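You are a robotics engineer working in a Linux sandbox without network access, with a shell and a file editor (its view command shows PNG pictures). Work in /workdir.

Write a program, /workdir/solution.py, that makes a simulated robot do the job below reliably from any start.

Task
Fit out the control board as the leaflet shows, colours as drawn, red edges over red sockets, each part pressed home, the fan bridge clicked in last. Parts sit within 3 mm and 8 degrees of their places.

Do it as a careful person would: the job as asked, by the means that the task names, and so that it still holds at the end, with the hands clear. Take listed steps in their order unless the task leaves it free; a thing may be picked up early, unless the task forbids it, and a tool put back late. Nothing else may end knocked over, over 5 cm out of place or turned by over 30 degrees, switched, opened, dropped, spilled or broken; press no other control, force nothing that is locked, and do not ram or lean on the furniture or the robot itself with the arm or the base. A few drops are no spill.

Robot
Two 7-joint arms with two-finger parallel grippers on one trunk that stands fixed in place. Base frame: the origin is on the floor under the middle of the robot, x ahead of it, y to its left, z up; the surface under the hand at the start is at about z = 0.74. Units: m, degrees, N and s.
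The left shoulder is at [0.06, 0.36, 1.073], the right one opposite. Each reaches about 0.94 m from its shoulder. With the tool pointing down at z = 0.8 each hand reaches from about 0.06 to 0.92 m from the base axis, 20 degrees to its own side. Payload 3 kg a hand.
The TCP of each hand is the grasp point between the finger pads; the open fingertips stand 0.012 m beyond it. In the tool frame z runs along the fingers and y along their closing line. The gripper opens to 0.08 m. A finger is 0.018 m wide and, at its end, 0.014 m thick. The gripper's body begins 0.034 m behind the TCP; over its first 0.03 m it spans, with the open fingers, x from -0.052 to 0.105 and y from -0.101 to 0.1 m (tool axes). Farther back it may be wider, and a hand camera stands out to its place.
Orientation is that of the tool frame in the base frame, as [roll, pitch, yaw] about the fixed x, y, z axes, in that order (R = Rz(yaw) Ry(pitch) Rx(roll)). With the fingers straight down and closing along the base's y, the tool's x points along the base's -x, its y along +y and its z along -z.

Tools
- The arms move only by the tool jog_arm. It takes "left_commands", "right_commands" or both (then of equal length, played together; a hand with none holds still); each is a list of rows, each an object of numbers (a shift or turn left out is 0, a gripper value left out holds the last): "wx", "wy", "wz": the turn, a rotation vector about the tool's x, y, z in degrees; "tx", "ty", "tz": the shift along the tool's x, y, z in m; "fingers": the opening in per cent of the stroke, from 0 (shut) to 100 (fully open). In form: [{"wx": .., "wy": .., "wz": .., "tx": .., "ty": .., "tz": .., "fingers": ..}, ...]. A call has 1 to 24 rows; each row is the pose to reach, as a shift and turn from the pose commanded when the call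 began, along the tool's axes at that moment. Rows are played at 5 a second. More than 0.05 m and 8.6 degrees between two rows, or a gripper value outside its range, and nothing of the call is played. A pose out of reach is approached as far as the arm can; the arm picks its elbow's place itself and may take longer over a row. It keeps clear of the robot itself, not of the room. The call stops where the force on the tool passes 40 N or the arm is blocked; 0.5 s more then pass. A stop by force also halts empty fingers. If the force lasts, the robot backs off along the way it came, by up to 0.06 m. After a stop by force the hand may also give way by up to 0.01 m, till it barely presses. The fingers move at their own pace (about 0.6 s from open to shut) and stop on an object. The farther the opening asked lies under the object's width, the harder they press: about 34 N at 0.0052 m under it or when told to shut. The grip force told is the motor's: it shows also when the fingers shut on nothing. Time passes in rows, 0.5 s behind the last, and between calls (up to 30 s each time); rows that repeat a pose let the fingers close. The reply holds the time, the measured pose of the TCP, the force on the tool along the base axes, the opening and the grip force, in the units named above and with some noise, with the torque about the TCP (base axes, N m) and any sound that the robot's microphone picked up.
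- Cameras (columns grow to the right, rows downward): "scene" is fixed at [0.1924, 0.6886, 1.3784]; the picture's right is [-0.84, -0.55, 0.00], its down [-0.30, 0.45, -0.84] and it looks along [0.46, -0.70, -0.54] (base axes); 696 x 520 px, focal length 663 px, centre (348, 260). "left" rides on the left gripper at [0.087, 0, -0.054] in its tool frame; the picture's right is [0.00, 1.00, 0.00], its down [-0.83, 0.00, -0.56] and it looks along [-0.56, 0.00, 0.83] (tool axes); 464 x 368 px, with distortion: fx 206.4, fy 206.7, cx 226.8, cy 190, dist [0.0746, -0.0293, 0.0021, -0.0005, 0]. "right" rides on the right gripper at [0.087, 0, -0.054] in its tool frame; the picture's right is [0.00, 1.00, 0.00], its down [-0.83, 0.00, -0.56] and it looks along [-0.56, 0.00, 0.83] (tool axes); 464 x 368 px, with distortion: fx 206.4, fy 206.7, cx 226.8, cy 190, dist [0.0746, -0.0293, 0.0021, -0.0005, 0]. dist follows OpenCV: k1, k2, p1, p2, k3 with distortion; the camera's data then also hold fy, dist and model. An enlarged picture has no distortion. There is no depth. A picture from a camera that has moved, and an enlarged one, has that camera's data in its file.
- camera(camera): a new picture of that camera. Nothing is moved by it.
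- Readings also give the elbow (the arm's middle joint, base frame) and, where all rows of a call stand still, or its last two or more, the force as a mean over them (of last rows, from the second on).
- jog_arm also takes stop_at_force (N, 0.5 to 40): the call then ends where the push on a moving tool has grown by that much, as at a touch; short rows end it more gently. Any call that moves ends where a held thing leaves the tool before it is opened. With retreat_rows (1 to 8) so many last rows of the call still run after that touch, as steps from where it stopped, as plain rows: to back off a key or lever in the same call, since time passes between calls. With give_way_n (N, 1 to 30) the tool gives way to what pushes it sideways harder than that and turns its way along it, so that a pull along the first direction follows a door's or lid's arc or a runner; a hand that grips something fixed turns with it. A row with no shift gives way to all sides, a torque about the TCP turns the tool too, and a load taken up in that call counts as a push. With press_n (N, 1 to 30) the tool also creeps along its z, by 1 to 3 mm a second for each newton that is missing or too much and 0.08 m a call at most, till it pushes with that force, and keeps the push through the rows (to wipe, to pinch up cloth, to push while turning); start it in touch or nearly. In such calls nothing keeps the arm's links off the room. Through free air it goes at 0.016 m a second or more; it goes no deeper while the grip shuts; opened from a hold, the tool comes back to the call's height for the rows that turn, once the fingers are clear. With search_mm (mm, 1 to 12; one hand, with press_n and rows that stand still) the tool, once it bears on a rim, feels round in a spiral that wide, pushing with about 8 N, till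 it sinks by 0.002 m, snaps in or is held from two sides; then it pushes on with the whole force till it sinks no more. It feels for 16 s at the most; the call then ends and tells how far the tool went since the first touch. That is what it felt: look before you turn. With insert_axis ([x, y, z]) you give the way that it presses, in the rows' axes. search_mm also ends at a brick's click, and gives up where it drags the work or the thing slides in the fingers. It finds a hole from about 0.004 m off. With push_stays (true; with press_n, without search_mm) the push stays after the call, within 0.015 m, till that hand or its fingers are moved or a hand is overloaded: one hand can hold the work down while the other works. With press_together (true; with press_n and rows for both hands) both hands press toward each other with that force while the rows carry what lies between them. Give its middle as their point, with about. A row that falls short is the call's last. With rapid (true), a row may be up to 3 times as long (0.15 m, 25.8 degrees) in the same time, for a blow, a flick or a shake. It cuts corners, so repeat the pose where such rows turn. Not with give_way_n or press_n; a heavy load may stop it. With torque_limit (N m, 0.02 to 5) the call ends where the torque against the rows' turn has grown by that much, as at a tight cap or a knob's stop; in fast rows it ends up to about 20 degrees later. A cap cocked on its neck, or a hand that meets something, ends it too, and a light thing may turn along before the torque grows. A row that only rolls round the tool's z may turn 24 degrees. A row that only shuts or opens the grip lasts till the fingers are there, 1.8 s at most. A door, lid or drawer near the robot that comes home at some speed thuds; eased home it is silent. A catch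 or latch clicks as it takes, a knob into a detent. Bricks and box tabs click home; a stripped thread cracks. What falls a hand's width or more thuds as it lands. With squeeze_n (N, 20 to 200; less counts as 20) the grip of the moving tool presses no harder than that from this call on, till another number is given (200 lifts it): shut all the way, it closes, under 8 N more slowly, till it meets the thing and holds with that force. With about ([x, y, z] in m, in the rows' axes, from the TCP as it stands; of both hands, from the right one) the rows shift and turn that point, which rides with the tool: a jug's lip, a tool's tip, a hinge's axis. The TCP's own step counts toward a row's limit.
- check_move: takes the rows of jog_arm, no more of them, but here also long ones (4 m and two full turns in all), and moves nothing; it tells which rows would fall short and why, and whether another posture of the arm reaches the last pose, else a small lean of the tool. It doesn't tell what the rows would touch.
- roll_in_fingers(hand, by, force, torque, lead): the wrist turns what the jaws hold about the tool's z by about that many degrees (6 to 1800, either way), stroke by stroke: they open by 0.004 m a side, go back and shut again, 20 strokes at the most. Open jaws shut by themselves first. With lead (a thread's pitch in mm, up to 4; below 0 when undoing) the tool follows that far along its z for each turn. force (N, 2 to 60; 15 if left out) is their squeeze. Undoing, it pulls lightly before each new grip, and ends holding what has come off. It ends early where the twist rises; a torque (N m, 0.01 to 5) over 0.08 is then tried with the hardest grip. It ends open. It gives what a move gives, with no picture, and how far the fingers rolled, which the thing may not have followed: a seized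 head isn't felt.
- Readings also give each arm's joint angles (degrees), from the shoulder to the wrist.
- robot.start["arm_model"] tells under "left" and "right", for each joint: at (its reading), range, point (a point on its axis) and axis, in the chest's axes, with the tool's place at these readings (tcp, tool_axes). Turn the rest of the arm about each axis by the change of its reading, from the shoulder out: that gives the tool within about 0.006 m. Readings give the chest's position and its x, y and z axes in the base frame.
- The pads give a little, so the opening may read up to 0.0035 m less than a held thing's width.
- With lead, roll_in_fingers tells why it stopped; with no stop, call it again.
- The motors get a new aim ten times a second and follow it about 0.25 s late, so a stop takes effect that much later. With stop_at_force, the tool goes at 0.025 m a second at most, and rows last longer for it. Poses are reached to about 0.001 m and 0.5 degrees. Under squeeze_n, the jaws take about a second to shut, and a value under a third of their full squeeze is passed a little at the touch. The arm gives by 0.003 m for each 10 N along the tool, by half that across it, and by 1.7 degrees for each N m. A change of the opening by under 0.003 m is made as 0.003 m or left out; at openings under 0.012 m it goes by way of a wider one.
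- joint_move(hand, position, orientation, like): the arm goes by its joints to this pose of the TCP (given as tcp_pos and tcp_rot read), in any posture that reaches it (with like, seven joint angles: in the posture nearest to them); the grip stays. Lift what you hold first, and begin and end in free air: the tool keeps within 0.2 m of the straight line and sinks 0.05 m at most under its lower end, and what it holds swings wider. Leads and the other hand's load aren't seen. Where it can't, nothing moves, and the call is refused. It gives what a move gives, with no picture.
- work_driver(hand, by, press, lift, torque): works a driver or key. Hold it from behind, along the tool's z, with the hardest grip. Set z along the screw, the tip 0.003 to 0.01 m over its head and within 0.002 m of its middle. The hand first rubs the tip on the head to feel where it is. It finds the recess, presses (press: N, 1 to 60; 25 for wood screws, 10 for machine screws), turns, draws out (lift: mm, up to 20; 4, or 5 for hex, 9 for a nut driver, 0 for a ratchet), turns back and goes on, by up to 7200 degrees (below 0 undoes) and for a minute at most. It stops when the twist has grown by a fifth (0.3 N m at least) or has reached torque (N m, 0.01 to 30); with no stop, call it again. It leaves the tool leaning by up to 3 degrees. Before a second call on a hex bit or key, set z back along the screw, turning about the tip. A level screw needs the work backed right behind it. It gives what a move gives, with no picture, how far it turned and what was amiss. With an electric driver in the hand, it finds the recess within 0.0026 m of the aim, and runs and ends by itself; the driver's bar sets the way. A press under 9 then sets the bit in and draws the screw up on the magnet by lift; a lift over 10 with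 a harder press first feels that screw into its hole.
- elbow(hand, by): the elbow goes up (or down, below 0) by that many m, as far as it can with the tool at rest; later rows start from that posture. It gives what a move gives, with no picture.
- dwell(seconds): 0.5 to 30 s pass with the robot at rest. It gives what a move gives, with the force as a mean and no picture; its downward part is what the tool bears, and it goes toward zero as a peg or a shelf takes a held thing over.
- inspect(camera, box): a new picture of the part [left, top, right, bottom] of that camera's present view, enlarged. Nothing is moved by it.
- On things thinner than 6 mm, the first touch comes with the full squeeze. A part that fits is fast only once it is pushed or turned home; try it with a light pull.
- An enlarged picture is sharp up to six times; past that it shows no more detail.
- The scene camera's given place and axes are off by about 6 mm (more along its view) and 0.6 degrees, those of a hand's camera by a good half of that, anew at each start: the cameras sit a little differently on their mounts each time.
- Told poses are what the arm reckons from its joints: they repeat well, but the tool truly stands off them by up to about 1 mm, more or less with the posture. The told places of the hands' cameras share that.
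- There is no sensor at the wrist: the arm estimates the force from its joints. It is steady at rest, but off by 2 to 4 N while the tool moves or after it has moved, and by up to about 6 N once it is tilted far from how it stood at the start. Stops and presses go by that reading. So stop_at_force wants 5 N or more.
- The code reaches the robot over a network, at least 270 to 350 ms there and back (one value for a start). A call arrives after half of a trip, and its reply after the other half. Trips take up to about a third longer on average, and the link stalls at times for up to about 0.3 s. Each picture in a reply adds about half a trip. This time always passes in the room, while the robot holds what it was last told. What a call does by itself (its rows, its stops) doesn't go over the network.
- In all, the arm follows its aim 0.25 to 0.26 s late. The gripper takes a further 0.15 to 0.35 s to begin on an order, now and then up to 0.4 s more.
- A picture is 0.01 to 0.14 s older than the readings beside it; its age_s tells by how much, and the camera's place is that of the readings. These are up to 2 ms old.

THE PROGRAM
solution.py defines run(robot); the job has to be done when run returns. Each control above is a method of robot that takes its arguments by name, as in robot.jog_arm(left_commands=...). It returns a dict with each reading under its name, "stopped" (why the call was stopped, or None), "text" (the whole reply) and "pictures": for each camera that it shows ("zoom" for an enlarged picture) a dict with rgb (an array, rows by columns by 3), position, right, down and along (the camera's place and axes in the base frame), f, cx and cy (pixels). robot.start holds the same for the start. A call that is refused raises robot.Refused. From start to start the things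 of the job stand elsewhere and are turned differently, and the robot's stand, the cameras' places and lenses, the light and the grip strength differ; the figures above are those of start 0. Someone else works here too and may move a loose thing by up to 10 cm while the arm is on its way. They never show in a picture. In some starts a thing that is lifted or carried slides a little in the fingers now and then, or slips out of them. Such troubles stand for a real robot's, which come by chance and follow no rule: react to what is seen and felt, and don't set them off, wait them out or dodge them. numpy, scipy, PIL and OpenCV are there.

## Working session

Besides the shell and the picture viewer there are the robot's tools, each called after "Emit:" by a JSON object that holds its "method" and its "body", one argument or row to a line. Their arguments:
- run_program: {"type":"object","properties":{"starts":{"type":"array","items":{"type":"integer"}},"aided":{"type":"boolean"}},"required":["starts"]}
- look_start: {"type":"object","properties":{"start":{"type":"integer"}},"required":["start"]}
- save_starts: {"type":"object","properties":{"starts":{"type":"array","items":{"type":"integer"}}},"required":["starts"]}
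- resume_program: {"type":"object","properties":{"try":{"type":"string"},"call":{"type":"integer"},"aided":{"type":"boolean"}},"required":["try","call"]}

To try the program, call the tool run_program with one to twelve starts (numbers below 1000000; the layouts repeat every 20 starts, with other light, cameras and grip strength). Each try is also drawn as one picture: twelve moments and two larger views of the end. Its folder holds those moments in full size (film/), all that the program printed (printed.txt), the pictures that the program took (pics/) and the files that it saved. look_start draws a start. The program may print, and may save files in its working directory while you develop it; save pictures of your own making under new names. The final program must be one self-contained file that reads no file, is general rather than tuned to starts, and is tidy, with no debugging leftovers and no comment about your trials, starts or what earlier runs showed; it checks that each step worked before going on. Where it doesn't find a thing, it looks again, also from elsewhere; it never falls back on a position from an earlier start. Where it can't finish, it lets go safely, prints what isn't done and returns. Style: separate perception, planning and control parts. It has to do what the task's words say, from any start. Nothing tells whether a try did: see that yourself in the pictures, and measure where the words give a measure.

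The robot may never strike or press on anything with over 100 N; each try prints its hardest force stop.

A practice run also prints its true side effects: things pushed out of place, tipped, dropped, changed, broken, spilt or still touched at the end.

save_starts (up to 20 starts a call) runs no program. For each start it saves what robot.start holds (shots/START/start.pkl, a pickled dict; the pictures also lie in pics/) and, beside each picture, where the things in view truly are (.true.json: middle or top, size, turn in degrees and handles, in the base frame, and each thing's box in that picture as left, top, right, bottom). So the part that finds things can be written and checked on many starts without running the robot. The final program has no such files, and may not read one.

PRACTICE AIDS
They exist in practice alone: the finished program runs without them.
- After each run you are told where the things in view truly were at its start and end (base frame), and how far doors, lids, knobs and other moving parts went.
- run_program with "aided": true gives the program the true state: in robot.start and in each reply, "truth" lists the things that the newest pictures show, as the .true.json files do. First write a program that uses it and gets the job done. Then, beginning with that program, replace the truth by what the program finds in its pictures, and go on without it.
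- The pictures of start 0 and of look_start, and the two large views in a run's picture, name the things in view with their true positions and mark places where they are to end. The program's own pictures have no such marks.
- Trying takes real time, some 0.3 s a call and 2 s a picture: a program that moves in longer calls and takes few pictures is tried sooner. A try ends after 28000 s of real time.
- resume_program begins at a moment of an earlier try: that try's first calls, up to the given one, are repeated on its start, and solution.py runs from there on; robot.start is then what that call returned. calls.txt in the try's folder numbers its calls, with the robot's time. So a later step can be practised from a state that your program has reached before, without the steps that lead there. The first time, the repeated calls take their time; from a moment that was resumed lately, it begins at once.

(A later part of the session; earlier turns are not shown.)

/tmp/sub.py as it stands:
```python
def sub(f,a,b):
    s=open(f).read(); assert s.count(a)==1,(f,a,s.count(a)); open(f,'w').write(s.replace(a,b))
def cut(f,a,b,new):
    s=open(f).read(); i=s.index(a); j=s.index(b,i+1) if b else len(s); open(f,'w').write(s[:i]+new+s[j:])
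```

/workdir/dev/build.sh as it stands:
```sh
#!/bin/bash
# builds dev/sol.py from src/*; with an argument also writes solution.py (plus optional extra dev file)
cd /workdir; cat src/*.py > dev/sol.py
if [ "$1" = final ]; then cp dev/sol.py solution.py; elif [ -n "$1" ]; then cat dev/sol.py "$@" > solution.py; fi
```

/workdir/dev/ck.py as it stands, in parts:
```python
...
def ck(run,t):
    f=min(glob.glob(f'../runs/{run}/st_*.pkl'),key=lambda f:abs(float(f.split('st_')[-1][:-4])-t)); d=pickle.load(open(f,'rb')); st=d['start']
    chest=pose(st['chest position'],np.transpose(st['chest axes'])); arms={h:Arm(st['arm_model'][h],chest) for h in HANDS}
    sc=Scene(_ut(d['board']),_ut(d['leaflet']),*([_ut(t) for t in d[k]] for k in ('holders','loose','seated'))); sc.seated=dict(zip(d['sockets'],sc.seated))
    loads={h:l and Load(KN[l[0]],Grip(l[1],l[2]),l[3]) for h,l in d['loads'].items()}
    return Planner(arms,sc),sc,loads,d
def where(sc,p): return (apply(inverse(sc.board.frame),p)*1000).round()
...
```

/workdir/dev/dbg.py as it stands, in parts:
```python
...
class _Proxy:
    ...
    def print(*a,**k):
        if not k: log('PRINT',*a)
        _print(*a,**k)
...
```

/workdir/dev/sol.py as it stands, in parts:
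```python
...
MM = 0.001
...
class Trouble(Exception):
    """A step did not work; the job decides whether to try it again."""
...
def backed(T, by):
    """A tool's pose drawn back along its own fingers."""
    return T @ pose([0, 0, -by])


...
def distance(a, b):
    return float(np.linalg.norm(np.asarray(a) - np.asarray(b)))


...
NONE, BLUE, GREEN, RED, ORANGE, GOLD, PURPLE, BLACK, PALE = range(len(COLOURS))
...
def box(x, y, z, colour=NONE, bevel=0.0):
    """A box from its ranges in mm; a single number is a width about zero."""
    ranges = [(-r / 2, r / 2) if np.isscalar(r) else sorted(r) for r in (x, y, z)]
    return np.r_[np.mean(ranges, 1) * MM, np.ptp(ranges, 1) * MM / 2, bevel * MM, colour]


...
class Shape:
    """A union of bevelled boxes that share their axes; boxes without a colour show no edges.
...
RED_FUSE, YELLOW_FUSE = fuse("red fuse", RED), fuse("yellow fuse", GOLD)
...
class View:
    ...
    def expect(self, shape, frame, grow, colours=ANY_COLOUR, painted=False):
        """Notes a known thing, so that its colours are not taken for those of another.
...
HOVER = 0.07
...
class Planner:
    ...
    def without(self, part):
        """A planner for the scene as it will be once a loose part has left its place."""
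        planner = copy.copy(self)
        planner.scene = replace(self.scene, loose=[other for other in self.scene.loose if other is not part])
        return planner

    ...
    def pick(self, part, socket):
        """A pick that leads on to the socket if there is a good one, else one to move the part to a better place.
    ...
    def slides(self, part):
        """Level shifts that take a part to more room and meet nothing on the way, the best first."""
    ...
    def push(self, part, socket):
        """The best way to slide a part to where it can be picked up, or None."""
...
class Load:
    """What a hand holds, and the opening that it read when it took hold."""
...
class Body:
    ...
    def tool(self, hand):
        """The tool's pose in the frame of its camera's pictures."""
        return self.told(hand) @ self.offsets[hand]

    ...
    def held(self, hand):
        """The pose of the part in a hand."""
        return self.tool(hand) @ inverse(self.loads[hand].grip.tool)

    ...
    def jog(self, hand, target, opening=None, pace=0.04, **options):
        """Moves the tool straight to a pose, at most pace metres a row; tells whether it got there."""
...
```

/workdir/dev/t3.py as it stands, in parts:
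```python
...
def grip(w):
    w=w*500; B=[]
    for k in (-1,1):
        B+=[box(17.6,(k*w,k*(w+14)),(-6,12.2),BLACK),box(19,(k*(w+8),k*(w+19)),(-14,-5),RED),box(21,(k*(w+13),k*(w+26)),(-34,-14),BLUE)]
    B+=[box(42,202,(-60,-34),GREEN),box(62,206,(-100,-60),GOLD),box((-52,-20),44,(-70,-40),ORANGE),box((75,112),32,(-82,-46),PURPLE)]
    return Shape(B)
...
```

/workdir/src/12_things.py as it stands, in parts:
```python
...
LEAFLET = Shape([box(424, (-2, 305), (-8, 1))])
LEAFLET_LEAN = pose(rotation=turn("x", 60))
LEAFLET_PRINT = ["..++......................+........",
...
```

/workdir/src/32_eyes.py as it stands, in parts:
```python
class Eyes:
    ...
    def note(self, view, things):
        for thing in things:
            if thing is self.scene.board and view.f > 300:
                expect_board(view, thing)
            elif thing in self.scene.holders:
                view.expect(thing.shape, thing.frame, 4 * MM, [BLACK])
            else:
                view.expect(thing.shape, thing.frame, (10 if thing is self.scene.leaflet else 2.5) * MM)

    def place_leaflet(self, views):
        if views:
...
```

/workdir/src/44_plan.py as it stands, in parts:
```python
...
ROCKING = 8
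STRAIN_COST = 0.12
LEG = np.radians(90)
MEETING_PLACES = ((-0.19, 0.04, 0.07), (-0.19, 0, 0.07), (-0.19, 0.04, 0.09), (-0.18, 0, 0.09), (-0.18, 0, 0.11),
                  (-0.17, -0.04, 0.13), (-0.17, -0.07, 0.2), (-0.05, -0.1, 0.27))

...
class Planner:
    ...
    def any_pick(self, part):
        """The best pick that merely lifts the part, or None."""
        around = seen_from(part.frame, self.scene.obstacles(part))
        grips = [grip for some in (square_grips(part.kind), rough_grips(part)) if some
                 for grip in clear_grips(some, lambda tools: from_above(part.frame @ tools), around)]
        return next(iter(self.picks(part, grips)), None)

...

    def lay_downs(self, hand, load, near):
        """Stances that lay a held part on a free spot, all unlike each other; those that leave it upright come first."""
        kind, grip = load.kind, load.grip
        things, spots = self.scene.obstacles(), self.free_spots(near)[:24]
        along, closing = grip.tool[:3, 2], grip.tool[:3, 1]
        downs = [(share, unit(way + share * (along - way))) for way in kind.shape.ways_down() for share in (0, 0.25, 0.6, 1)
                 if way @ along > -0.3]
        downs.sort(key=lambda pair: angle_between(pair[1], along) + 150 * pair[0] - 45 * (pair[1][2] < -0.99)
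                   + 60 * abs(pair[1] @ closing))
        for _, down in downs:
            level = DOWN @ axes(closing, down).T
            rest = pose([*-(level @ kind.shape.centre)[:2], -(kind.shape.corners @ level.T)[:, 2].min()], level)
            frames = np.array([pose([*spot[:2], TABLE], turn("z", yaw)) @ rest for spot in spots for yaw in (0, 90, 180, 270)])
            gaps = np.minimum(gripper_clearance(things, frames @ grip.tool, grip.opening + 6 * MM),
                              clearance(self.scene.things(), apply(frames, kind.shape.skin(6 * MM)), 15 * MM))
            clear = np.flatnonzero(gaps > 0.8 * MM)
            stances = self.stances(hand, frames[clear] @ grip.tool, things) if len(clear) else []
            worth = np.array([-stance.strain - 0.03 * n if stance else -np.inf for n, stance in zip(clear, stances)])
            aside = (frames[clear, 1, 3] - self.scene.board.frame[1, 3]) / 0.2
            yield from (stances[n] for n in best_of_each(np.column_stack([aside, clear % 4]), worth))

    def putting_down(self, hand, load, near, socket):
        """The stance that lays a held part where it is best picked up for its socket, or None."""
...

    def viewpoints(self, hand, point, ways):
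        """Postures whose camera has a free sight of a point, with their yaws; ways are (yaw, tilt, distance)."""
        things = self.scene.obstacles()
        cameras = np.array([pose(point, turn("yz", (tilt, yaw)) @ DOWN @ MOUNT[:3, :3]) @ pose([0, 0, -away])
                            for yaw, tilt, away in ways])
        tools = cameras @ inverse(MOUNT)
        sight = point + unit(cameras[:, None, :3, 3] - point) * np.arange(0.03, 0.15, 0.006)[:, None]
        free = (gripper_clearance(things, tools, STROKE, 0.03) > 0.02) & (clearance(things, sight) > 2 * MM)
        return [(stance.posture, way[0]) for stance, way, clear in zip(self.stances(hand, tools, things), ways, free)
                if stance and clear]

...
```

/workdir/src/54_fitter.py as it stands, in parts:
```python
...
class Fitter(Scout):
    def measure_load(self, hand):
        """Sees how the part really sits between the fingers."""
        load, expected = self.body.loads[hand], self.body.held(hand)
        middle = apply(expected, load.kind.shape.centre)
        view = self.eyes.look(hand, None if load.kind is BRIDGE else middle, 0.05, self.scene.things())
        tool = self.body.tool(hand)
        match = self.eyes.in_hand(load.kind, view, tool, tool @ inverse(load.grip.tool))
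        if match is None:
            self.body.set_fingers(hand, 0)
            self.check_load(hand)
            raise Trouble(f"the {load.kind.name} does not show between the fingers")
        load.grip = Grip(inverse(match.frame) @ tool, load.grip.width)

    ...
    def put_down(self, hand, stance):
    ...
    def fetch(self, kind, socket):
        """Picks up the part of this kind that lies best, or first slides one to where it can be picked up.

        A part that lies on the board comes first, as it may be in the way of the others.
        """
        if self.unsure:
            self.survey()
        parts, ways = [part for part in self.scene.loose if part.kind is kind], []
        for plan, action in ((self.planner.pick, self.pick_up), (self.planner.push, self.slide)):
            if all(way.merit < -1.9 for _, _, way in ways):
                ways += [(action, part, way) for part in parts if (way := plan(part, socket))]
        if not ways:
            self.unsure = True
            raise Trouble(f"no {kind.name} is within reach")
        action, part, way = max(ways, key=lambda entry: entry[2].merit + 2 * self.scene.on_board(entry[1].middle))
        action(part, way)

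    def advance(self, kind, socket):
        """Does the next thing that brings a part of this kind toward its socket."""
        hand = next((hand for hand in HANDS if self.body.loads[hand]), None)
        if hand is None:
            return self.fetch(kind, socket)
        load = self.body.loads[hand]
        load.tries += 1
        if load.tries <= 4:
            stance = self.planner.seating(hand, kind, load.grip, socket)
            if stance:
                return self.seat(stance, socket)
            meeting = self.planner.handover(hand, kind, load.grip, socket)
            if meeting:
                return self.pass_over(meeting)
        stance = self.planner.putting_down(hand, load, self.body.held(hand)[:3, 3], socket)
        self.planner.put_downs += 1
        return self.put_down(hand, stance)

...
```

```bash
cd /workdir; python3 - <<'EOF'
import sys; sys.path.insert(0,'/tmp')
from sub import *
sub('/workdir/src/12_things.py','''LEAFLET_LEAN = pose''','''LEAFLET_INK = Shape([box(424, (14, 305), (-8, 1))])
LEAFLET_LEAN = pose''')
sub('/workdir/src/32_eyes.py','''            else:
                view.expect(thing.shape, thing.frame, (10 if thing is self.scene.leaflet else 2.5) * MM)
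''','''            elif thing is self.scene.leaflet:
                view.expect(thing.shape, thing.frame, 10 * MM, [BLACK])
                view.expect(LEAFLET_INK, thing.frame, 8 * MM)
            else:
                view.expect(thing.shape, thing.frame, 2.5 * MM)
''')
sub('/workdir/src/54_fitter.py','''        if match is None:
            body.jog(hand, backed(stance.tool, HOVER))
            raise Trouble(f"the {kind.name} is no longer where it was")
''','''        if match is None:
            self.planner.failed.append(stance.tool)
            body.jog(hand, backed(stance.tool, HOVER))
            raise Trouble(f"the {kind.name} does not show where it was")
''')
EOF
grep -n "expected" src/*.py | grep -v "^src/32_eyes.py.*expected," | head -30; cat src/24_search.py
```

```text
src/20_view.py:53:        self.expected = np.zeros_like(self.colours)
src/20_view.py:104:            self.expected[rows[:, None], columns[:, None], layers] = 1
src/22_fit.py:38:def held_near(expected, shift, degrees, frame_of_axes=None):
src/22_fit.py:43:        spin = Rotation.from_matrix(frame[:3, :3] @ expected[:3, :3].T).as_rotvec(degrees=True)
src/22_fit.py:44:        return np.r_[(frame[:3, 3] - expected[:3, 3]) @ along / shift, spin @ along / degrees]
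src/24_search.py:54:        fresh = 1 - 0.7 * view.expected[rows, columns][..., self.palette]
src/26_layout.py:135:    darkness = [np.where(view.expected.any(2) | (view.colours[..., NONE] < 0.5), np.nan,
src/26_layout.py:165:    fresh = standing_out(view) * (1 - view.expected)
src/32_eyes.py:108:            return tool @ pose(np.array([x, 0, z]) * MM, turn("y", by)) @ inverse(tool) @ expected
src/32_eyes.py:117:            down, sight = unit(-tool[2, [0, 2]] + [0, 0.3]), unit(expected[:3, 3] - view.camera[:3, 3])
src/32_eyes.py:154:    bare = (view.expected[..., NONE] == 0) & (view.expected[..., GREEN] > 0) & (view.colours[..., GREEN] > 0.5)
src/32_eyes.py:157:        view.expected[bare & (green > 1.9 * np.median(green[bare])), GREEN] = 0
src/44_plan.py:262:        The more often a part has been moved, the less is expected of moving it again.
src/54_fitter.py:15:        load, expected = self.body.loads[hand], self.body.held(hand)
src/54_fitter.py:16:        middle = apply(expected, load.kind.shape.centre)
src/54_fitter.py:144:            raise Trouble(f"the {load.kind.name} did not sit in the {giver} hand as expected")


# ======================================================================================
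# Perception: finding how a part lies
# ======================================================================================

@dataclass
class Match:
    """A pose of a part, with the shares of its outline and of its colours that the pictures bear out."""
    frame: np.ndarray
    seen: list
    support: float
    colour: float
    score: float

    @property
    def good(self):
        return self.support > 0.45 and self.colour > 0.3 and self.support + self.colour > 0.95


class Finder:
    """Compares a picture with small drawings of a shape, seen from all sides."""

    CELLS = 22
    WORTH = {BLACK: 0.5, PALE: 0.15, NONE: 0.05}

    def __init__(self, shape):
        self.shape = shape
        self.cell = 2 * np.linalg.norm(shape.corners - shape.centre, axis=1).max() / self.CELLS
        self.palette = sorted(set(shape.colour))
        self.worth = np.float32([self.WORTH.get(colour, 1.0) for colour in self.palette])
        height = np.linspace(-1, 1, 220) * 0.997
        around = np.arange(220) * np.pi * (3 - np.sqrt(5))
        looks = np.column_stack([np.sqrt(1 - height ** 2) * np.cos(around),
                                 np.sqrt(1 - height ** 2) * np.sin(around), height])
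        self.sides = [axes(UP, look) for look in looks]
        self.drawings = np.array([self.draw(side).ravel() for side in self.sides])

    def grid(self, cells, fine):
        ticks = (np.arange(cells * fine) + 0.5 - cells * fine / 2) * self.cell / fine
        return np.stack(list(np.meshgrid(ticks, ticks)) + [np.zeros((cells * fine,) * 2)], -1)

    def draw(self, side):
        away = 0.13 + 2 * self.shape.radius
        rays = (self.grid(self.CELLS, 3).reshape(-1, 3) + [0, 0, away]) @ side.T
        depth, number = self.shape.cast(self.shape.centre - side[:, 2] * away, rays)
        colour = np.where(np.isfinite(depth), self.shape.colour[number], -1)
        share = (colour[:, None] == self.palette).reshape(self.CELLS, 3, self.CELLS, 3, -1)
        return share.mean((1, 3), dtype=np.float32)

    def evidence(self, view, rows=slice(None), columns=slice(None)):
        """For pixels and each colour of the shape: above zero where the shape is likely to show it there."""
        seen = view.colours[rows, columns][..., self.palette]
        fresh = 1 - 0.7 * view.expected[rows, columns][..., self.palette]
        return seen * self.worth * fresh - 0.8 * (1 - seen)

    def guesses(self, view, near, count):
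        """The likeliest poses with the middle about at this place, all unlike each other."""
        slack = 5
        scale = view.f / distance(near, view.camera[:3, 3])
        evidence = cv2.GaussianBlur(self.evidence(view) * view.open[..., None], (0, 0), 0.35 * self.cell * scale)
        evidence = evidence.reshape(evidence.shape[:2] + (-1,))
        facing = axes(view.camera[:3, 1], near - view.camera[:3, 3])
        grid, found = self.grid(self.CELLS + 2 * slack, 1), []
        for roll in range(0, 360, 12):
            plane = pose(near, facing @ turn("z", roll))
            pixels = view.pixels(grid, plane)
            patch = sample(evidence, pixels).reshape(grid.shape[:2] + (-1,)) * view.inside(pixels)[..., None]
            windows = np.lib.stride_tricks.sliding_window_view(patch, (self.CELLS,) * 2, (0, 1))
            scores = windows.transpose(0, 1, 3, 4, 2).reshape((2 * slack + 1) ** 2, -1) @ self.drawings.T
            for side in np.argsort(-scores.max(0))[:25]:
                row, column = divmod(scores[:, side].argmax(), 2 * slack + 1)
                middle = pose(np.array([column - slack, row - slack, 0]) * self.cell, self.sides[side].T)
                found.append((scores[:, side].max(), plane @ middle @ pose(-self.shape.centre)))
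        chosen = []
        for _, frame in sorted(found, key=lambda pair: -pair[0]):
            if all(angle_of(frame[:3, :3].T @ other[:3, :3]) > 28 for other in chosen):
                chosen.append(frame)
                if len(chosen) == count:
                    break
        return chosen

    def rate(self, views, frame, seen):
        """How well a pose explains the pictures."""
        found = agreed = wanted = 0.0
        for view, there in zip(views, seen):
            middle = apply(there, self.shape.centre)
            plane = pose(middle, axes(view.camera[:3, 1], middle - view.camera[:3, 3]))
            pixels = view.pixels(self.grid(self.CELLS, 3).reshape(-1, 3), plane)
            pixels = np.rint(pixels[view.inside(pixels)]).astype(int)
            depth, number = view.cast(self.shape, there, pixels)
            hit = np.isfinite(depth) & (view.cover(pixels) > depth - 2 * MM)
            layer = np.searchsorted(self.palette, self.shape.colour[number[hit]])
            rows, columns = pixels[hit, 1], pixels[hit, 0]
            found += self.evidence(view, rows, columns)[np.arange(len(layer)), layer].sum()
            agreed += view.colours[rows, columns, self.shape.colour[number[hit]]] @ self.worth[layer]
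            wanted += self.worth[layer].sum()
        support, length = edge_support(views, self.shape, seen)
        cover = found / len(views) / (3 * self.CELLS) ** 2
        nearness = (0.13 + self.shape.radius) / np.mean([distance(apply(frame, self.shape.centre), view.camera[:3, 3]) for view in views])
        score = cover * nearness ** 2 + 0.1 * support + 0.012 * length * nearness / self.shape.radius
        return Match(frame, seen, support, agreed / (wanted + 1), score)

    def refine(self, views, frame, reaches, hold=None, play=0.0):
        return self.rate(views, *fit_shape(views, self.shape, frame, reaches, hold, play))

    def near(self, view, frame, hold, span=2):
        """The pose near this one that explains a view best; span is how many small steps it looks aside."""
        scale = view.f / distance(apply(frame, self.shape.centre), view.camera[:3, 3])
        tries = [self.refine([view], frame, np.geomspace(min(3 * MM * scale, 26), 2, 8), hold)]
        for step in sorted(itertools.product(range(-span, span + 1), repeat=2), key=np.linalg.norm):
            if np.linalg.norm(step) > span or max(match.support for match in tries) > 0.88:
                break
            start = shifted(frame, view.camera[:3, :2] @ step * 1.3 * MM)
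            tries.append(self.refine([view], start, (10, 7, 5, 4, 3, 2), hold))
        return self.refine([view], max(tries, key=lambda match: match.score).frame, (6, 4, 4, 3, 2), hold)

    def twins(self, frame):
        """The other poses in which the shape's largest box fills about the same room."""
        body = self.shape.half.prod(1).argmax()
        middle, half = self.shape.middle[body], self.shape.half[body]
        return [frame @ pose(middle, rotation) @ pose(-middle) for rotation in Rotation.create_group("O").as_matrix()
                if angle_of(rotation) > 1 and np.allclose(np.abs(rotation) @ half, half, rtol=0.15)]

    def search(self, views, near, floor=-np.inf):
        """The pose that explains the views best, of those that keep above a floor."""
        def worth(match):
            return match.score - (apply(match.frame, self.shape.corners)[:, 2].min() < floor - 3 * MM)

        tries = []
        for frame in itertools.chain(*zip(*(self.guesses(view, near, 10) for view in views))):
            tries.append(self.refine(views, frame, (30, 20, 14, 9, 6, 4), play=0.7 * MM))
            if len(tries) >= 6 and max(tries, key=worth).support > 0.8:
                break
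        tries.sort(key=worth, reverse=True)
        twins = [self.rate(views, frame, [frame] * len(views))
                 for match in (tries[0], max(tries, key=lambda match: match.score)) for frame in self.twins(match.frame)]
        tries = tries[:3] + sorted(twins, key=worth)[-4:]
        best = max((self.refine(views, match.frame, (12, 8, 6, 4, 3, 2), play=0.7 * MM) for match in tries), key=worth)
        return self.refine(views, best.frame, (8, 6, 4, 3, 2), play=0.7 * MM)
```

```bash
cd /workdir; cat runs/037_start131/printed.txt; grep -n "PICK\|PUSH\|conf \|identify\|PRINT\|DROP" runs/037_start131/log.txt | sed -n '/DROP/,$p' | cut -c1-190
```

```text
Trouble: the relay has shifted in the fingers.
Trouble: the terminal plug did not click home.
Trouble: the terminal plug did not click home.
Trouble: the red fuse slipped out of the fingers.
Trouble: the red fuse is no longer where it was.
Trouble: no red fuse is within reach.
Trouble: the red fuse is no longer where it was.
Trouble: the red fuse is no longer where it was.
Trouble: the red fuse is no longer where it was.
Trouble: the red fuse is no longer where it was.
Trouble: the red fuse is no longer where it was.
Trouble: the red fuse is no longer where it was.
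Trouble: the red fuse is no longer where it was.
Trouble: the red fuse is no longer where it was.
Trouble: the red fuse is no longer where it was.
Trouble: no red fuse is within reach.
Stopped: the red fuse could not be fitted
Not fitted: red fuse, firmware stick, fan bridge
197:1079.8 DROP red fuse
200:1083.3 PRINT Trouble: the red fuse slipped out of the fingers.
202:1119.8   identify o096_id red fuse [130.  15.   3.] T err [2.  0.5 0.7] tilt 90/90
204:1119.8 PUSH red fuse right [-0. 18.  0.] lean0 m-5.77
205:1138.1   conf OK o097 s0.86 c0.94 [ 0.1  0.2 -0.5] [ 0.1 -0.2  0. ] T err [1.5 0.5 0.6] tilt 90/90
206:1158.3   identify o098_id red fuse [129.  30.   3.] T err [2.2 0.3 0.7] tilt 90/90
207:1158.3 PUSH red fuse right [ -3. -18.   0.] lean0 m-5.77
208:1171.7   conf OK o099 s0.80 c0.83 [-0.3 -0.1 -0. ] [-0.2  0.1 -0.3] T err [2.1 0.  0.7] tilt 90/90
209:1189.2   identify o100_id red fuse [128.  17.   3.] T err [2.1 0.4 0.7] tilt 90/90
210:1189.2 PUSH red fuse right [ -3. -18.   0.] lean25 m-5.78
211:1208.8   conf FAIL o101 s0.35 c0.90 [0. 0. 0.] [0. 0. 0.] T err [2.1 0.4 0.7] tilt 90/90
212:1211.2 PRINT Trouble: the red fuse is no longer where it was.
214:1245.8   identify o102_id red fuse [128.  17.   3.] T err [2.2 0.4 0.9] tilt 90/91
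216:1245.8 PUSH red fuse right [ -3. -18.   0.] lean25 m-5.78
217:1258.2   conf OK o103 s0.53 c0.93 [-0.3  0.5 -1. ] [ 0.6  0.4 -0.3] T err [1.3 0.9 0.5] tilt 90/90
220:1347.8 PRINT Trouble: no red fuse is within reach.
222:1386.0   identify o104_id red fuse [125.   2.   3.] T err [ 2.1 -0.2  0.8] tilt 90/91
224:1386.0 PUSH red fuse left [-0. 18.  0.] lean0 m-5.82
225:1405.7   conf OK o105 s0.78 c0.93 [-0.7  0.4 -1. ] [-0.7 -0.   0.5] T err [1.2 0.7 0.4] tilt 90/92
226:1430.6   identify o106_id red fuse [126.  15.   5.] T err [ 1.8 -0.5  2.8] tilt 90/85
227:1430.6 PUSH red fuse right [ 6. 17.  0.] lean32 m-4.26
228:1456.0   conf FAIL o107 s0.31 c0.69 [0. 0. 0.] [-0. -0. -0.] T err [ 1.8 -0.5  2.8] tilt 90/85
229:1458.2 PRINT Trouble: the red fuse is no longer where it was.
231:1499.7   identify o108_id red fuse [125.  15.   4.] T err [ 1.6 -0.1  2.5] tilt 90/85
233:1499.7 PICK red fuse right w16.1 lean8 own77 m-2.48 at [ -3.2 -12.8   8.1] close [-0.12 -0.2  -0.97]
234:1516.3   conf FAIL o109 s0.33 c0.16 [0. 0. 0.] [-0. -0.  0.] T err [ 1.6 -0.1  2.5] tilt 90/85
235:1518.7 PRINT Trouble: the red fuse is no longer where it was.
237:1556.2   identify o110_id red fuse [124.  15.   3.] T err [1.1 1.2 1.2] tilt 90/93
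239:1556.2 PUSH red fuse right [-0. 18.  0.] lean20 m-5.79
240:1570.9   conf OK o111 s0.92 c0.98 [-1.2 -0.4  0.5] [-0.8  0.  -0.7] T err [ 1.7 -0.   0.8] tilt 90/92
241:1589.6   identify o112_id red fuse [124.  17.   4.] T err [0.3 0.8 1.6] tilt 90/96
242:1589.6 PUSH red fuse right [-0. 18.  0.] lean25 m-5.78
243:1600.3   conf OK o113 s0.61 c0.96 [-0.1 -0.1  0.5] [0.  0.4 0.6] T err [0.8 0.8 1.4] tilt 90/96
244:1619.5   identify o114_id red fuse [125.  30.   4.] T err [1.3 0.9 2.3] tilt 90/92
245:1619.5 PUSH red fuse right [-0. 18.  0.] lean20 m-5.77
246:1634.2   conf OK o115 s0.74 c0.80 [-1.8  0.1  0.7] [ 0.2 -2.9 -0.3] T err [ 2.2 -0.9  2.1] tilt 90/92
247:1654.0   identify o116_id red fuse [124.  37.   4.] T err [0.9 1.  2. ] tilt 90/98
248:1654.0 PUSH red fuse right [  0. -18.   0.] lean0 m-5.83
249:1667.5   conf OK o117 s0.66 c0.87 [0.4 0.1 1.1] [ 0.7 -0.6  0.1] T err [2.  0.7 1.8] tilt 90/97
250:1684.4   identify o118_id red fuse [125.  24.   3.] T err [1.  0.4 1. ] tilt 90/92
251:1684.4 PUSH red fuse right [  0. -18.   0.] lean20 m-5.78
252:1694.4   conf OK o119 s0.81 c0.94 [0.5 0.2 0.1] [ 0.   0.  -0.1] T err [ 1.1 -0.1  0.8] tilt 90/92
253:1713.5   identify o120_id red fuse [125.  10.   3.] T err [1.8 0.9 0.8] tilt 90/91
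254:1713.5 PUSH red fuse right [  0. -18.   0.] lean20 m-5.81
255:1727.6   conf OK o121 s0.79 c0.85 [-0.1  0.3 -0.1] [ 1.2  0.2 -0. ] T err [1.7 1.  0.6] tilt 90/90
256:1744.5   identify o122_id red fuse [125.   3.   3.] T err [2.2 0.1 0.8] tilt 90/91
257:1744.5 PUSH red fuse right [-0. 18.  0.] lean20 m-5.82
258:1758.7   conf OK o123 s0.85 c0.89 [-0.  -0.2 -0.1] [ 0.5 -0.4 -0.4] T err [2.  0.  0.6] tilt 90/91
259:1775.1   identify o124_id red fuse [125.   4.   3.] T err [1.4 0.1 0.8] tilt 90/91
260:1775.1 PUSH red fuse right [  0. -18.   0.] lean0 m-5.84
261:1789.9   conf OK o125 s0.73 c0.87 [-0.1 -0.2 -0.1] [-0.5 -0.3  0.3] T err [ 1.4 -0.   0.7] tilt 90/90
262:1807.1   identify o126_id red fuse [125. -10.   3.] T err [2.2 0.2 0.9] tilt 90/91
263:1807.1 PUSH red fuse right [-0. 18.  0.] lean0 m-6.37
264:1819.1   conf OK o127 s0.82 c0.97 [-0.5  0.5 -0.3] [-0.5  0.1 -0.6] T err [1.9 0.7 0.4] tilt 90/91
265:1838.3   identify o128_id red fuse [125.   3.   3.] T err [2.1 0.2 0.8] tilt 90/91
266:1838.3 PUSH red fuse right [  0. -18.   0.] lean20 m-5.82
267:1856.1   conf OK o129 s0.82 c0.90 [ 0.1 -0.2 -0.2] [-0.1 -0.2  0. ] T err [1.9 0.3 0.6] tilt 90/91
268:1872.8   identify o130_id red fuse [126. -12.   3.] T err [1.9 0.5 0.8] tilt 90/91
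269:1872.8 PUSH red fuse right [  0. -18.   0.] lean0 m-6.37
270:1885.1   conf OK o131 s0.73 c0.53 [ 0.3 -0.  -0.7] [-0.3 -0.1  0.3] T err [1.2 0.8 0.8] tilt 90/91
271:1904.5   identify o132_id red fuse [125. -26.   3.] T err [ 1.9 -0.   0.8] tilt 90/91
272:1904.5 PUSH red fuse right [-0. 18.  0.] lean0 m-5.77
273:1916.7   conf OK o133 s0.84 c0.98 [ 0.1 -0.4 -0.4] [-0.2  0.1  0. ] T err [1.4 0.1 0.5] tilt 90/91
274:1932.9   identify o134_id red fuse [125. -11.   3.] T err [1.6 0.2 0.8] tilt 90/91
275:1932.9 PUSH red fuse right [  0. -18.   0.] lean20 m-6.39
276:1944.9   conf OK o135 s0.81 c0.98 [-0.3  0.5 -0. ] [-0.2 -0.1 -0.2] T err [1.6 0.6 0.4] tilt 90/91
277:1964.0   identify o136_id red fuse [125. -26.   3.] T err [2.7 0.6 0.9] tilt 90/91
278:1964.0 PUSH red fuse right [-0. 18.  0.] lean0 m-5.78
279:1979.7   conf OK o137 s0.83 c0.94 [-0.2  0.4 -0.8] [ 0.3  0.7 -0.6] T err [1.9 0.8 0.5] tilt 90/90
280:2002.3   identify o138_id red fuse [125. -11.   3.] T err [1.7 0.6 0.8] tilt 90/91
281:2002.3 PUSH red fuse left [-0. 18.  0.] lean0 m-6.42
282:2020.4   conf OK o139 s0.80 c0.94 [ 0.8 -0.4 -1. ] [0.1 0.  0.8] T err [0.8 1.5 0.4] tilt 90/91
283:2041.6   identify o140_id red fuse [126.   4.   3.] T err [2.5 0.4 0.8] tilt 90/90
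284:2041.6 PUSH red fuse right [-0. 18.  0.] lean25 m-6.38
285:2052.9   conf OK o141 s0.59 c0.95 [ 0.3 -0.5 -1.2] [ 1.8 -0.3  0.5] T err [1.3 0.8 0.2] tilt 90/92
286:2071.6   identify o142_id red fuse [127.  17.   3.] T err [1.7 0.2 0.8] tilt 90/91
287:2071.6 PUSH red fuse right [-3. 18.  0.] lean20 m-5.78
288:2086.8   conf OK o143 s0.74 c0.92 [ 0.1 -0.2 -0. ] [-0.8 -0.   0.4] T err [1.7 0.3 0.6] tilt 90/90
289:2103.4   identify o144_id red fuse [124.  30.   3.] T err [0.5 0.9 1.4] tilt 90/93
290:2103.4 PUSH red fuse right [  0. -18.   0.] lean25 m-6.38
291:2114.0   conf OK o145 s0.61 c0.94 [-0.4 -0.1  0.6] [-1.7 -1.  -0.6] T err [1.1 0.4 1.3] tilt 90/91
292:2133.3   identify o146_id red fuse [124.  15.   3.] T err [0.8 0.9 1.3] tilt 90/93
293:2133.3 PUSH red fuse right [  0. -18.   0.] lean20 m-6.37
294:2144.7   conf FAIL o147 s0.18 c0.31 [0. 0. 0.] [ 0. -0.  0.] T err [0.8 0.9 1.3] tilt 90/93
295:2146.8 PRINT Trouble: the red fuse is no longer where it was.
297:2183.3   identify o148_id red fuse [125.  17.   3.] T err [2.1 0.3 0.8] tilt 90/91
299:2183.3 PUSH red fuse right [  0. -18.   0.] lean20 m-6.37
300:2194.2   conf OK o149 s0.59 c0.38 [ 2.5  0.2 -0. ] [-1.2  0.9 -0.2] T err [2.2 2.9 1.1] tilt 90/90
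301:2213.2   identify o150_id red fuse [125.   9.   3.] T err [ 2.4 -0.3  0.8] tilt 90/91
302:2213.2 PUSH red fuse right [  0. -18.   0.] lean20 m-6.42
303:2224.3   conf OK o151 s0.75 c0.89 [ 0.1  0.2 -0.2] [-0.1 -0.   1.2] T err [ 2.3 -0.4  0.6] tilt 90/91
304:2241.4   identify o152_id red fuse [126.  -5.   3.] T err [1.6 0.  0.7] tilt 90/90
305:2241.4 PUSH red fuse right [-0. 18.  0.] lean20 m-6.42
306:2253.6   conf OK o153 s0.83 c0.89 [-0.1 -0.3 -0.1] [0.5 0.  0.5] T err [ 1.5 -0.   0.4] tilt 90/91
307:2270.6   identify o154_id red fuse [126.  -2.   3.] T err [ 2.  -0.2  0.7] tilt 90/90
308:2270.6 PUSH red fuse right [-0. 18.  0.] lean20 m-6.40
309:2285.7   conf OK o155 s0.89 c0.98 [ 0.5 -0.3 -0.1] [ 0.9 -0.   0.2] T err [1.9 0.3 0.3] tilt 90/91
310:2302.8   identify o156_id red fuse [126.   3.   3.] T err [2.4 0.3 0.7] tilt 90/90
311:2302.8 PUSH red fuse right [  0. -18.   0.] lean0 m-6.44
312:2314.3   conf OK o157 s0.74 c0.88 [-0.2  0.2 -0.1] [0.3 0.3 1. ] T err [2.4 0.5 0.5] tilt 90/90
313:2331.6   identify o158_id red fuse [125. -11.   3.] T err [2.3 0.8 0.8] tilt 90/91
314:2331.6 PUSH red fuse right [-0. 18.  0.] lean0 m-6.97
315:2347.7   conf OK o159 s0.84 c0.98 [-0.1  0.4 -0.1] [-0.5 -0.2 -0.1] T err [2.2 0.9 0.4] tilt 90/91
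316:2365.4   identify o160_id red fuse [126.   3.   3.] T err [2.3 0.  0.8] tilt 90/91
317:2365.4 PUSH red fuse right [  0. -18.   0.] lean0 m-6.97
318:2381.2   conf OK o161 s0.66 c0.42 [ 0.2 -0.1 -0.1] [-0.2  0.6  0.2] T err [2.2 0.3 0.7] tilt 90/91
319:2398.8   identify o162_id red fuse [126. -11.   3.] T err [2.4 0.3 0.8] tilt 90/91
320:2398.8 PUSH red fuse left [-0. 18.  0.] lean0 m-7.02
321:2418.4   conf OK o163 s0.84 c0.94 [-1.3  0.4 -0.6] [-0.  -0.2  0.2] T err [1.8 1.6 0.4] tilt 90/91
322:2439.9   identify o164_id red fuse [126.   1.   3.] T err [2.  0.1 0.8] tilt 90/91
323:2439.9 PUSH red fuse right [-0. 18.  0.] lean25 m-6.98
324:2457.9   conf OK o165 s0.66 c0.96 [-0.6  0.5 -0.1] [-1.7 -0.   0.2] T err [1.9 0.7 0.2] tilt 90/92
325:2474.9   identify o166_id red fuse [127.  15.   3.] T err [2.2 0.5 0.7] tilt 90/91
326:2474.9 PUSH red fuse right [ -3. -18.   0.] lean32 m-5.78
327:2491.1   conf FAIL o167 s0.65 c0.20 [0. 0. 0.] [0. 0. 0.] T err [2.2 0.5 0.7] tilt 90/91
328:2493.2 PRINT Trouble: the red fuse is no longer where it was.
330:2533.3   identify o168_id red fuse [127.  15.   3.] T err [2.3 0.3 0.7] tilt 90/91
332:2533.3 PUSH red fuse right [ -3. -18.   0.] lean32 m-5.78
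333:2549.2   conf FAIL o169 s0.53 c0.21 [0. 0. 0.] [-0. -0.  0.] T err [2.3 0.3 0.7] tilt 90/91
334:2551.3 PRINT Trouble: the red fuse is no longer where it was.
336:2596.5   identify o170_id red fuse [126.  14.   3.] T err [2.  0.6 0.9] tilt 90/91
338:2596.5 PUSH red fuse right [ -3. -18.   0.] lean32 m-5.78
339:2611.7   conf FAIL o171 s0.56 c0.20 [0. 0. 0.] [-0.  0. -0.] T err [2.  0.6 0.9] tilt 90/91
340:2613.8 PRINT Trouble: the red fuse is no longer where it was.
342:2652.7   identify o172_id red fuse [127.  15.   3.] T err [2.5 0.5 0.8] tilt 90/90
344:2652.7 PUSH red fuse right [ -3. -18.   0.] lean32 m-5.78
345:2665.4   conf FAIL o173 s0.30 c0.19 [0. 0. 0.] [-0. -0. -0.] T err [2.5 0.5 0.8] tilt 90/90
346:2667.7 PRINT Trouble: the red fuse is no longer where it was.
348:2707.6   identify o174_id red fuse [126.  15.   3.] T err [2.2 0.6 0.8] tilt 90/91
350:2707.6 PUSH red fuse right [ -3. -18.   0.] lean32 m-5.78
351:2724.2   conf FAIL o175 s0.63 c0.19 [0. 0. 0.] [ 0. -0.  0.] T err [2.2 0.6 0.8] tilt 90/91
352:2726.4 PRINT Trouble: the red fuse is no longer where it was.
354:2765.0   identify o176_id red fuse [126.  15.   3.] T err [2.1 0.6 0.7] tilt 90/91
356:2765.0 PUSH red fuse right [ -3. -18.   0.] lean32 m-5.78
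357:2778.5   conf FAIL o177 s0.65 c0.20 [0. 0. 0.] [-0. -0. -0.] T err [2.1 0.6 0.7] tilt 90/91
358:2780.8 PRINT Trouble: the red fuse is no longer where it was.
361:2853.8 PRINT Trouble: no red fuse is within reach.
362:2853.8 PRINT Stopped: the red fuse could not be fitted
363:2857.7 PRINT Not fitted: red fuse, firmware stick, fan bridge
```

```bash
cd /workdir; dev/build.sh; cd dev; cat > t59.py <<'EOF'
from ck import *
for t in (1158.3,2474.9):
    pl,sc,loads,d=ck('037_start131',t)
    part=[p for p in sc.loose if p.kind is RED_FUSE][0]; socket=d['sockets'][9]
    print(t,[(p.kind.name,where(sc,p.middle)) for p in sc.loose],[where(sc,h.middle) for h in sc.holders],where(sc,sc.leaflet.frame[:3,3]))
    print('slides',[(s@sc.board.frame[:3,:3]*1000).round()[:2].tolist() for s in pl.slides(part)])
    for o in [None]+[p for p in sc.loose if p is not part]:
        q=pl if o is None else pl.without(o); t0=time.time()
        a=q.pick(part,socket); b=q.push(part,socket)
        print('  without',o and o.kind.name,a and round(a.merit,2),b and (round(b.merit,2),(b.shift@sc.board.frame[:3,:3]*1000).round()),'%.0f s'%(time.time()-t0))
EOF
OMP_NUM_THREADS=1 python3 t59.py
```

```text
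1158.3 [('fan bridge', array([230.,  21.,  23.])), ('firmware stick', array([ 246., -186.,   26.])), ('red fuse', array([129.,  30.,   3.]))] [array([-279.,   -3.,    6.]), array([ 208., -140.,    8.])] [ 35. 142.   0.]
slides [[28.0, -48.0], [30.0, -52.0], [27.0, 48.0], [19.0, 52.0], [30.0, 52.0], [19.0, -52.0], [10.0, -28.0], [15.0, -26.0], [5.0, 30.0], [-0.0, 70.0], [0.0, -15.0], [-0.0, 15.0], [7.0, 13.0], [0.0, -35.0], [-3.0, -15.0], [-3.0, 15.0], [10.0, 12.0], [31.0, 85.0], [-0.0, 90.0], [52.0, 91.0], [16.0, 94.0], [34.0, 94.0], [0.0, -90.0], [53.0, -91.0], [31.0, -85.0]]
  without None None (np.float64(-5.77), array([-0., 18.,  0.])) 7 s
  without fan bridge None (np.float64(-3.0), array([24., 42.,  0.])) 12 s
  without firmware stick None (np.float64(-5.77), array([-0., 18.,  0.])) 7 s
2474.9 [('fan bridge', array([230.,  21.,  23.])), ('firmware stick', array([ 246., -186.,   26.])), ('red fuse', array([127.,  15.,   3.]))] [array([-282.,   -2.,    6.]), array([ 209., -139.,    8.])] [ 37. 143.   0.]
slides [[38.0, -32.0], [35.0, -29.0], [74.0, -42.0], [29.0, -34.0], [48.0, -27.0], [23.0, -27.0], [91.0, -52.0], [23.0, -39.0], [47.0, -17.0], [24.0, 66.0], [85.0, -31.0], [94.0, -34.0], [60.0, 0.0], [183.0, -66.0], [15.0, -26.0], [90.0, 0.0], [26.0, -15.0], [17.0, -47.0], [94.0, -16.0], [10.0, -28.0], [28.0, -10.0], [31.0, 85.0], [-0.0, 85.0], [5.0, 30.0], [30.0, -52.0], [-0.0, 90.0], [7.0, 13.0], [-0.0, 15.0], [0.0, -15.0], [15.0, 0.0], [16.0, 94.0], [153.0, -27.0], [34.0, 94.0], [155.0, 0.0], [10.0, 12.0], [-3.0, -15.0], [-3.0, 15.0], [152.0, -87.0], [0.0, -35.0], [156.0, -90.0], [92.0, -77.0], [0.0, -90.0], [111.0, -93.0]]
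  without None None (np.float64(-5.77), array([-0., 18.,  0.])) 7 s
  without fan bridge None (np.float64(-3.23), array([-0., 88.,  0.])) 11 s
  without firmware stick None (np.float64(-5.77), array([-0., 18.,  0.])) 7 s
```

```bash
cd /workdir; ls runs/037_start131/film | tail -5; python3 dev/tile.py 2>&1 | tail -2; cat dev/tile.py
```

```text
07_1206s.png
08_1651s.png
09_2032s.png
10_2640s.png
11_2858s.png
                ~~~~~~~~^^^
IndexError: list index out of range
import sys,cv2,numpy as np
# tile.py out cols scale [rot] files...
out,cols,sc=sys.argv[1],int(sys.argv[2]),float(sys.argv[3]); fs=sys.argv[4:]
rot=False
if fs[0]=='rot': rot=True; fs=fs[1:]
ims=[cv2.imread(f) for f in fs]
if rot: ims=[i[::-1,::-1] for i in ims]
ims=[cv2.resize(i,None,fx=sc,fy=sc,interpolation=cv2.INTER_CUBIC if sc>=1 else cv2.INTER_AREA) for i in ims]
h=max(i.shape[0] for i in ims); w=max(i.shape[1] for i in ims)
W=np.zeros((h*((len(ims)+cols-1)//cols),w*cols,3),np.uint8)
for k,i in enumerate(ims):
    i=i.copy(); cv2.putText(i,fs[k].split('/')[-1][:-4],(3,12),0,0.4,(255,255,0),1)
    W[k//cols*h:k//cols*h+i.shape[0],k%cols*w:k%cols*w+i.shape[1]]=i
cv2.imwrite(out,W)
```

```bash
cd /workdir; python3 - <<'EOF'
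import sys; sys.path.insert(0,'/tmp')
from sub import *
f='/workdir/src/44_plan.py'
sub(f,'''    def lay_downs(self, hand, load, near):''','''    def clearings(self, part, socket):
        """The parts nearby that keep a part from being picked up or slid free, each with a pick that lifts it."""
        for other in self.scene.loose:
            if other is not part and distance(other.middle, part.middle) < ELBOW_ROOM:
                later = self.without(other)
                ways = (plan(part, socket) for plan in (later.pick, later.push))
                if any(way and way.merit > FUTILE for way in ways) and (pick := self.any_pick(other)):
                    yield other, pick

    def lay_downs(self, hand, load, near):''')
sub(f,'''    def viewpoints(self, hand, point, ways):''','''    def setting_aside(self, hand, load, near, kind):
        """The stance that lays a held part well away from the loose parts of another kind, or None."""
        places = [part.middle for part in self.scene.loose if part.kind is kind]
        return max(itertools.islice(self.lay_downs(hand, load, near), 14), default=None,
                   key=lambda stance: min([ELBOW_ROOM] + [distance(stance.tool[:3, 3], place) for place in places]))

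    def viewpoints(self, hand, point, ways):''')
sub(f,'''STRAIN_COST = 0.12
''','''STRAIN_COST = 0.12
FUTILE = -5
ELBOW_ROOM = 0.22
''')
f='/workdir/src/54_fitter.py'
sub(f,'''        """Picks up the part of this kind that lies best, or first slides one to where it can be picked up.
''','''        """Picks up the part of this kind that lies best, or first slides one free, or lifts what hems it in.
''')
sub(f,'''        if not ways:
            self.unsure = True''','''        if all(way.merit < FUTILE for _, _, way in ways):
            ways += [(self.pick_up, *clearing) for part in parts for clearing in self.planner.clearings(part, socket)]
        if not ways:
            self.unsure = True''')
sub(f,'''        load = self.body.loads[hand]
        load.tries += 1
''','''        load, near = self.body.loads[hand], self.body.held(hand)[:3, 3]
        if load.kind is not kind:
            return self.put_down(hand, self.planner.setting_aside(hand, load, near, kind))
        load.tries += 1
''')
sub(f,'''putting_down(hand, load, self.body.held(hand)[:3, 3], socket)''','''putting_down(hand, load, near, socket)''')
EOF
dev/build.sh; cat dev/xr.py; cat dev/resume.txt; cd dev;  cat > t60.py <<'EOF'
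from ck import *
for t in (1158.3,):
    pl,sc,loads,d=ck('037_start131',t)
    part=[p for p in sc.loose if p.kind is RED_FUSE][0]; socket=d['sockets'][9]
    t0=time.time()
    for o,p in pl.clearings(part,socket):
        print(o.kind.name,p.stance.hand,p.merit,time.time()-t0)
        load=Load(o.kind,p.grip,p.grip.width)
        s=pl.without(o).setting_aside(p.stance.hand,load,o.middle,RED_FUSE)
        print(where(sc,s.tool[:3,3]),time.time()-t0)
EOF
OMP_NUM_THREADS=1 python3 t60.py; grep -n " 11[0-9][0-9]\.[0-9] s" ../runs/037_start131/calls.txt | sed -n 1,40p | tr '\n' ';'
```

```text
def _run(robot):
    fitter,sockets=restore(robot,open('/workdir/dev/resume.txt').read().strip())
    try:
        for kind,socket in list(zip(STEPS,sockets))[len(fitter.scene.seated):][:_COUNT]: fitter.fit(kind,socket)
    except Trouble as t: print('Stopped',t)
    fitter.withdraw()
_COUNT=1
029_start48/st_0444.1.pkl
fan bridge right 0.9851884329770324 13.750943422317505
[-166. -120.   36.] 14.075645208358765
508:508 1100.0 s joint_move;509:509 1102.1 s jog_arm;510:510 1102.5 s camera;511:511 1104.7 s joint_move;512:512 1105.0 s camera;513:513 1107.7 s joint_move;514:514 1108.0 s camera;515:515 1110.5 s joint_move;516:516 1110.8 s camera;517:517 1116.4 s joint_move;518:518 1116.8 s inspect;519:519 1119.8 s joint_move;520:520 1120.2 s inspect;521:521 1132.8 s joint_move;522:522 1136.5 s joint_move;523:523 1138.1 s jog_arm;524:524 1138.5 s inspect;525:525 1140.6 s jog_arm;526:526 1142.6 s jog_arm;527:527 1144.4 s jog_arm;528:528 1145.5 s jog_arm;529:529 1147.7 s jog_arm;530:530 1150.3 s joint_move;531:531 1152.8 s joint_move;532:532 1154.9 s jog_arm;533:533 1155.3 s inspect;534:534 1158.3 s joint_move;535:535 1158.7 s inspect;536:536 1170.1 s joint_move;537:537 1171.7 s jog_arm;538:538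 1172.0 s inspect;539:539 1174.0 s jog_arm;540:540 1176.0 s jog_arm;541:541 1177.7 s jog_arm;542:542 1178.9 s jog_arm;543:543 1180.7 s jog_arm;544:544 1182.1 s joint_move;545:545 1184.0 s jog_arm;546:546 1184.4 s inspect;547:547 1187.0 s joint_move;
```

```bash
cd /workdir; ls runs/037_start131/st_11*; echo 037_start131/st_1158.3.pkl > dev/resume.txt; dev/build.sh dev/dbg.py; sed 's/^_COUNT=1/_COUNT=3/' dev/xr.py >> solution.py; tail -12 solution.py
```

```text
runs/037_start131/st_1158.3.pkl
runs/037_start131/st_1189.2.pkl
        if not k: log('PRINT',*a)
        _print(*a,**k)
    try: _run(_Proxy(robot,robot.start))
    except Exception: log(traceback.format_exc()); raise
    log('END real %.0f'%(time.time()-_T0))
def _run(robot):
    fitter,sockets=restore(robot,open('/workdir/dev/resume.txt').read().strip())
    try:
        for kind,socket in list(zip(STEPS,sockets))[len(fitter.scene.seated):][:_COUNT]: fitter.fit(kind,socket)
    except Trouble as t: print('Stopped',t)
    fitter.withdraw()
_COUNT=3
```

Emit:
{"method": "resume_program", "body": {
  "try": "037_start131",
  "call": 535,
  "aided": true
}}

```text
start 131: the program ran to its end; ended at 1580 s after 188 calls; force stops 0; side effects: none; picture: runs/038_start131/film.png
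truly, at the start (base frame, m): stepper driver middle [0.523, -0.046, 0.749], turned -61.0 degrees; terminal plug middle [0.458, 0.047, 0.747], turned -138.0 degrees; relay middle [0.735, -0.004, 0.748], turned 178.0 degrees; stepper driver middle [0.592, 0.158, 0.753], turned 137.0 degrees; terminal plug middle [0.495, 0.147, 0.747], turned -142.0 degrees; stepper driver middle [0.657, 0.111, 0.749], turned -27.0 degrees; blade fuse middle [0.487, -0.199, 0.756], turned -112.0 degrees; stepper driver middle [0.636, -0.437, 0.749], turned -35.0 degrees; firmware stick middle [0.448, -0.295, 0.766], turned -112.0 degrees; radio module middle [0.488, -0.088, 0.75], turned -154.0 degrees; blade fuse middle [0.52, -0.268, 0.756], turned -112.0 degrees; fan bridge middle [0.656, -0.28, 0.763], turned -100.0 degrees; parts holder middle [0.494, -0.257, 0.748], turned -112.0 degrees; parts holder middle [0.636, 0.232, 0.746], turned -87.0 degrees; leaflet middle [0.873, -0.081, 0.873], turned -87.0 degrees
truly, at the end (base frame, m): stepper driver middle [0.675, -0.066, 0.771], turned -90.0 degrees; terminal plug middle [0.583, 0.026, 0.77], turned -90.0 degrees; relay middle [0.633, 0.012, 0.775], turned 90.0 degrees; stepper driver middle [0.675, -0.098, 0.771], turned -90.0 degrees; terminal plug middle [0.583, -0.012, 0.77], turned -90.0 degrees; stepper driver middle [0.675, -0.034, 0.771], turned -90.0 degrees; blade fuse middle [0.586, -0.092, 0.77], turned -90.0 degrees; stepper driver middle [0.675, -0.002, 0.771], turned -91.0 degrees; firmware stick middle [0.605, -0.131, 0.78], turned -90.0 degrees; radio module middle [0.631, -0.09, 0.769], turned -90.0 degrees; blade fuse middle [0.586, -0.054, 0.77], turned 89.0 degrees; fan bridge middle [0.675, -0.05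, 0.781], turned -90.0 degrees; parts holder middle [0.494, -0.257, 0.748], turned -112.0 degrees; parts holder middle [0.635, 0.232, 0.746], turned -87.0 degrees; folded teal t-shirt middle [0.643, 0.638, 0.769], turned -89.0 degrees
```

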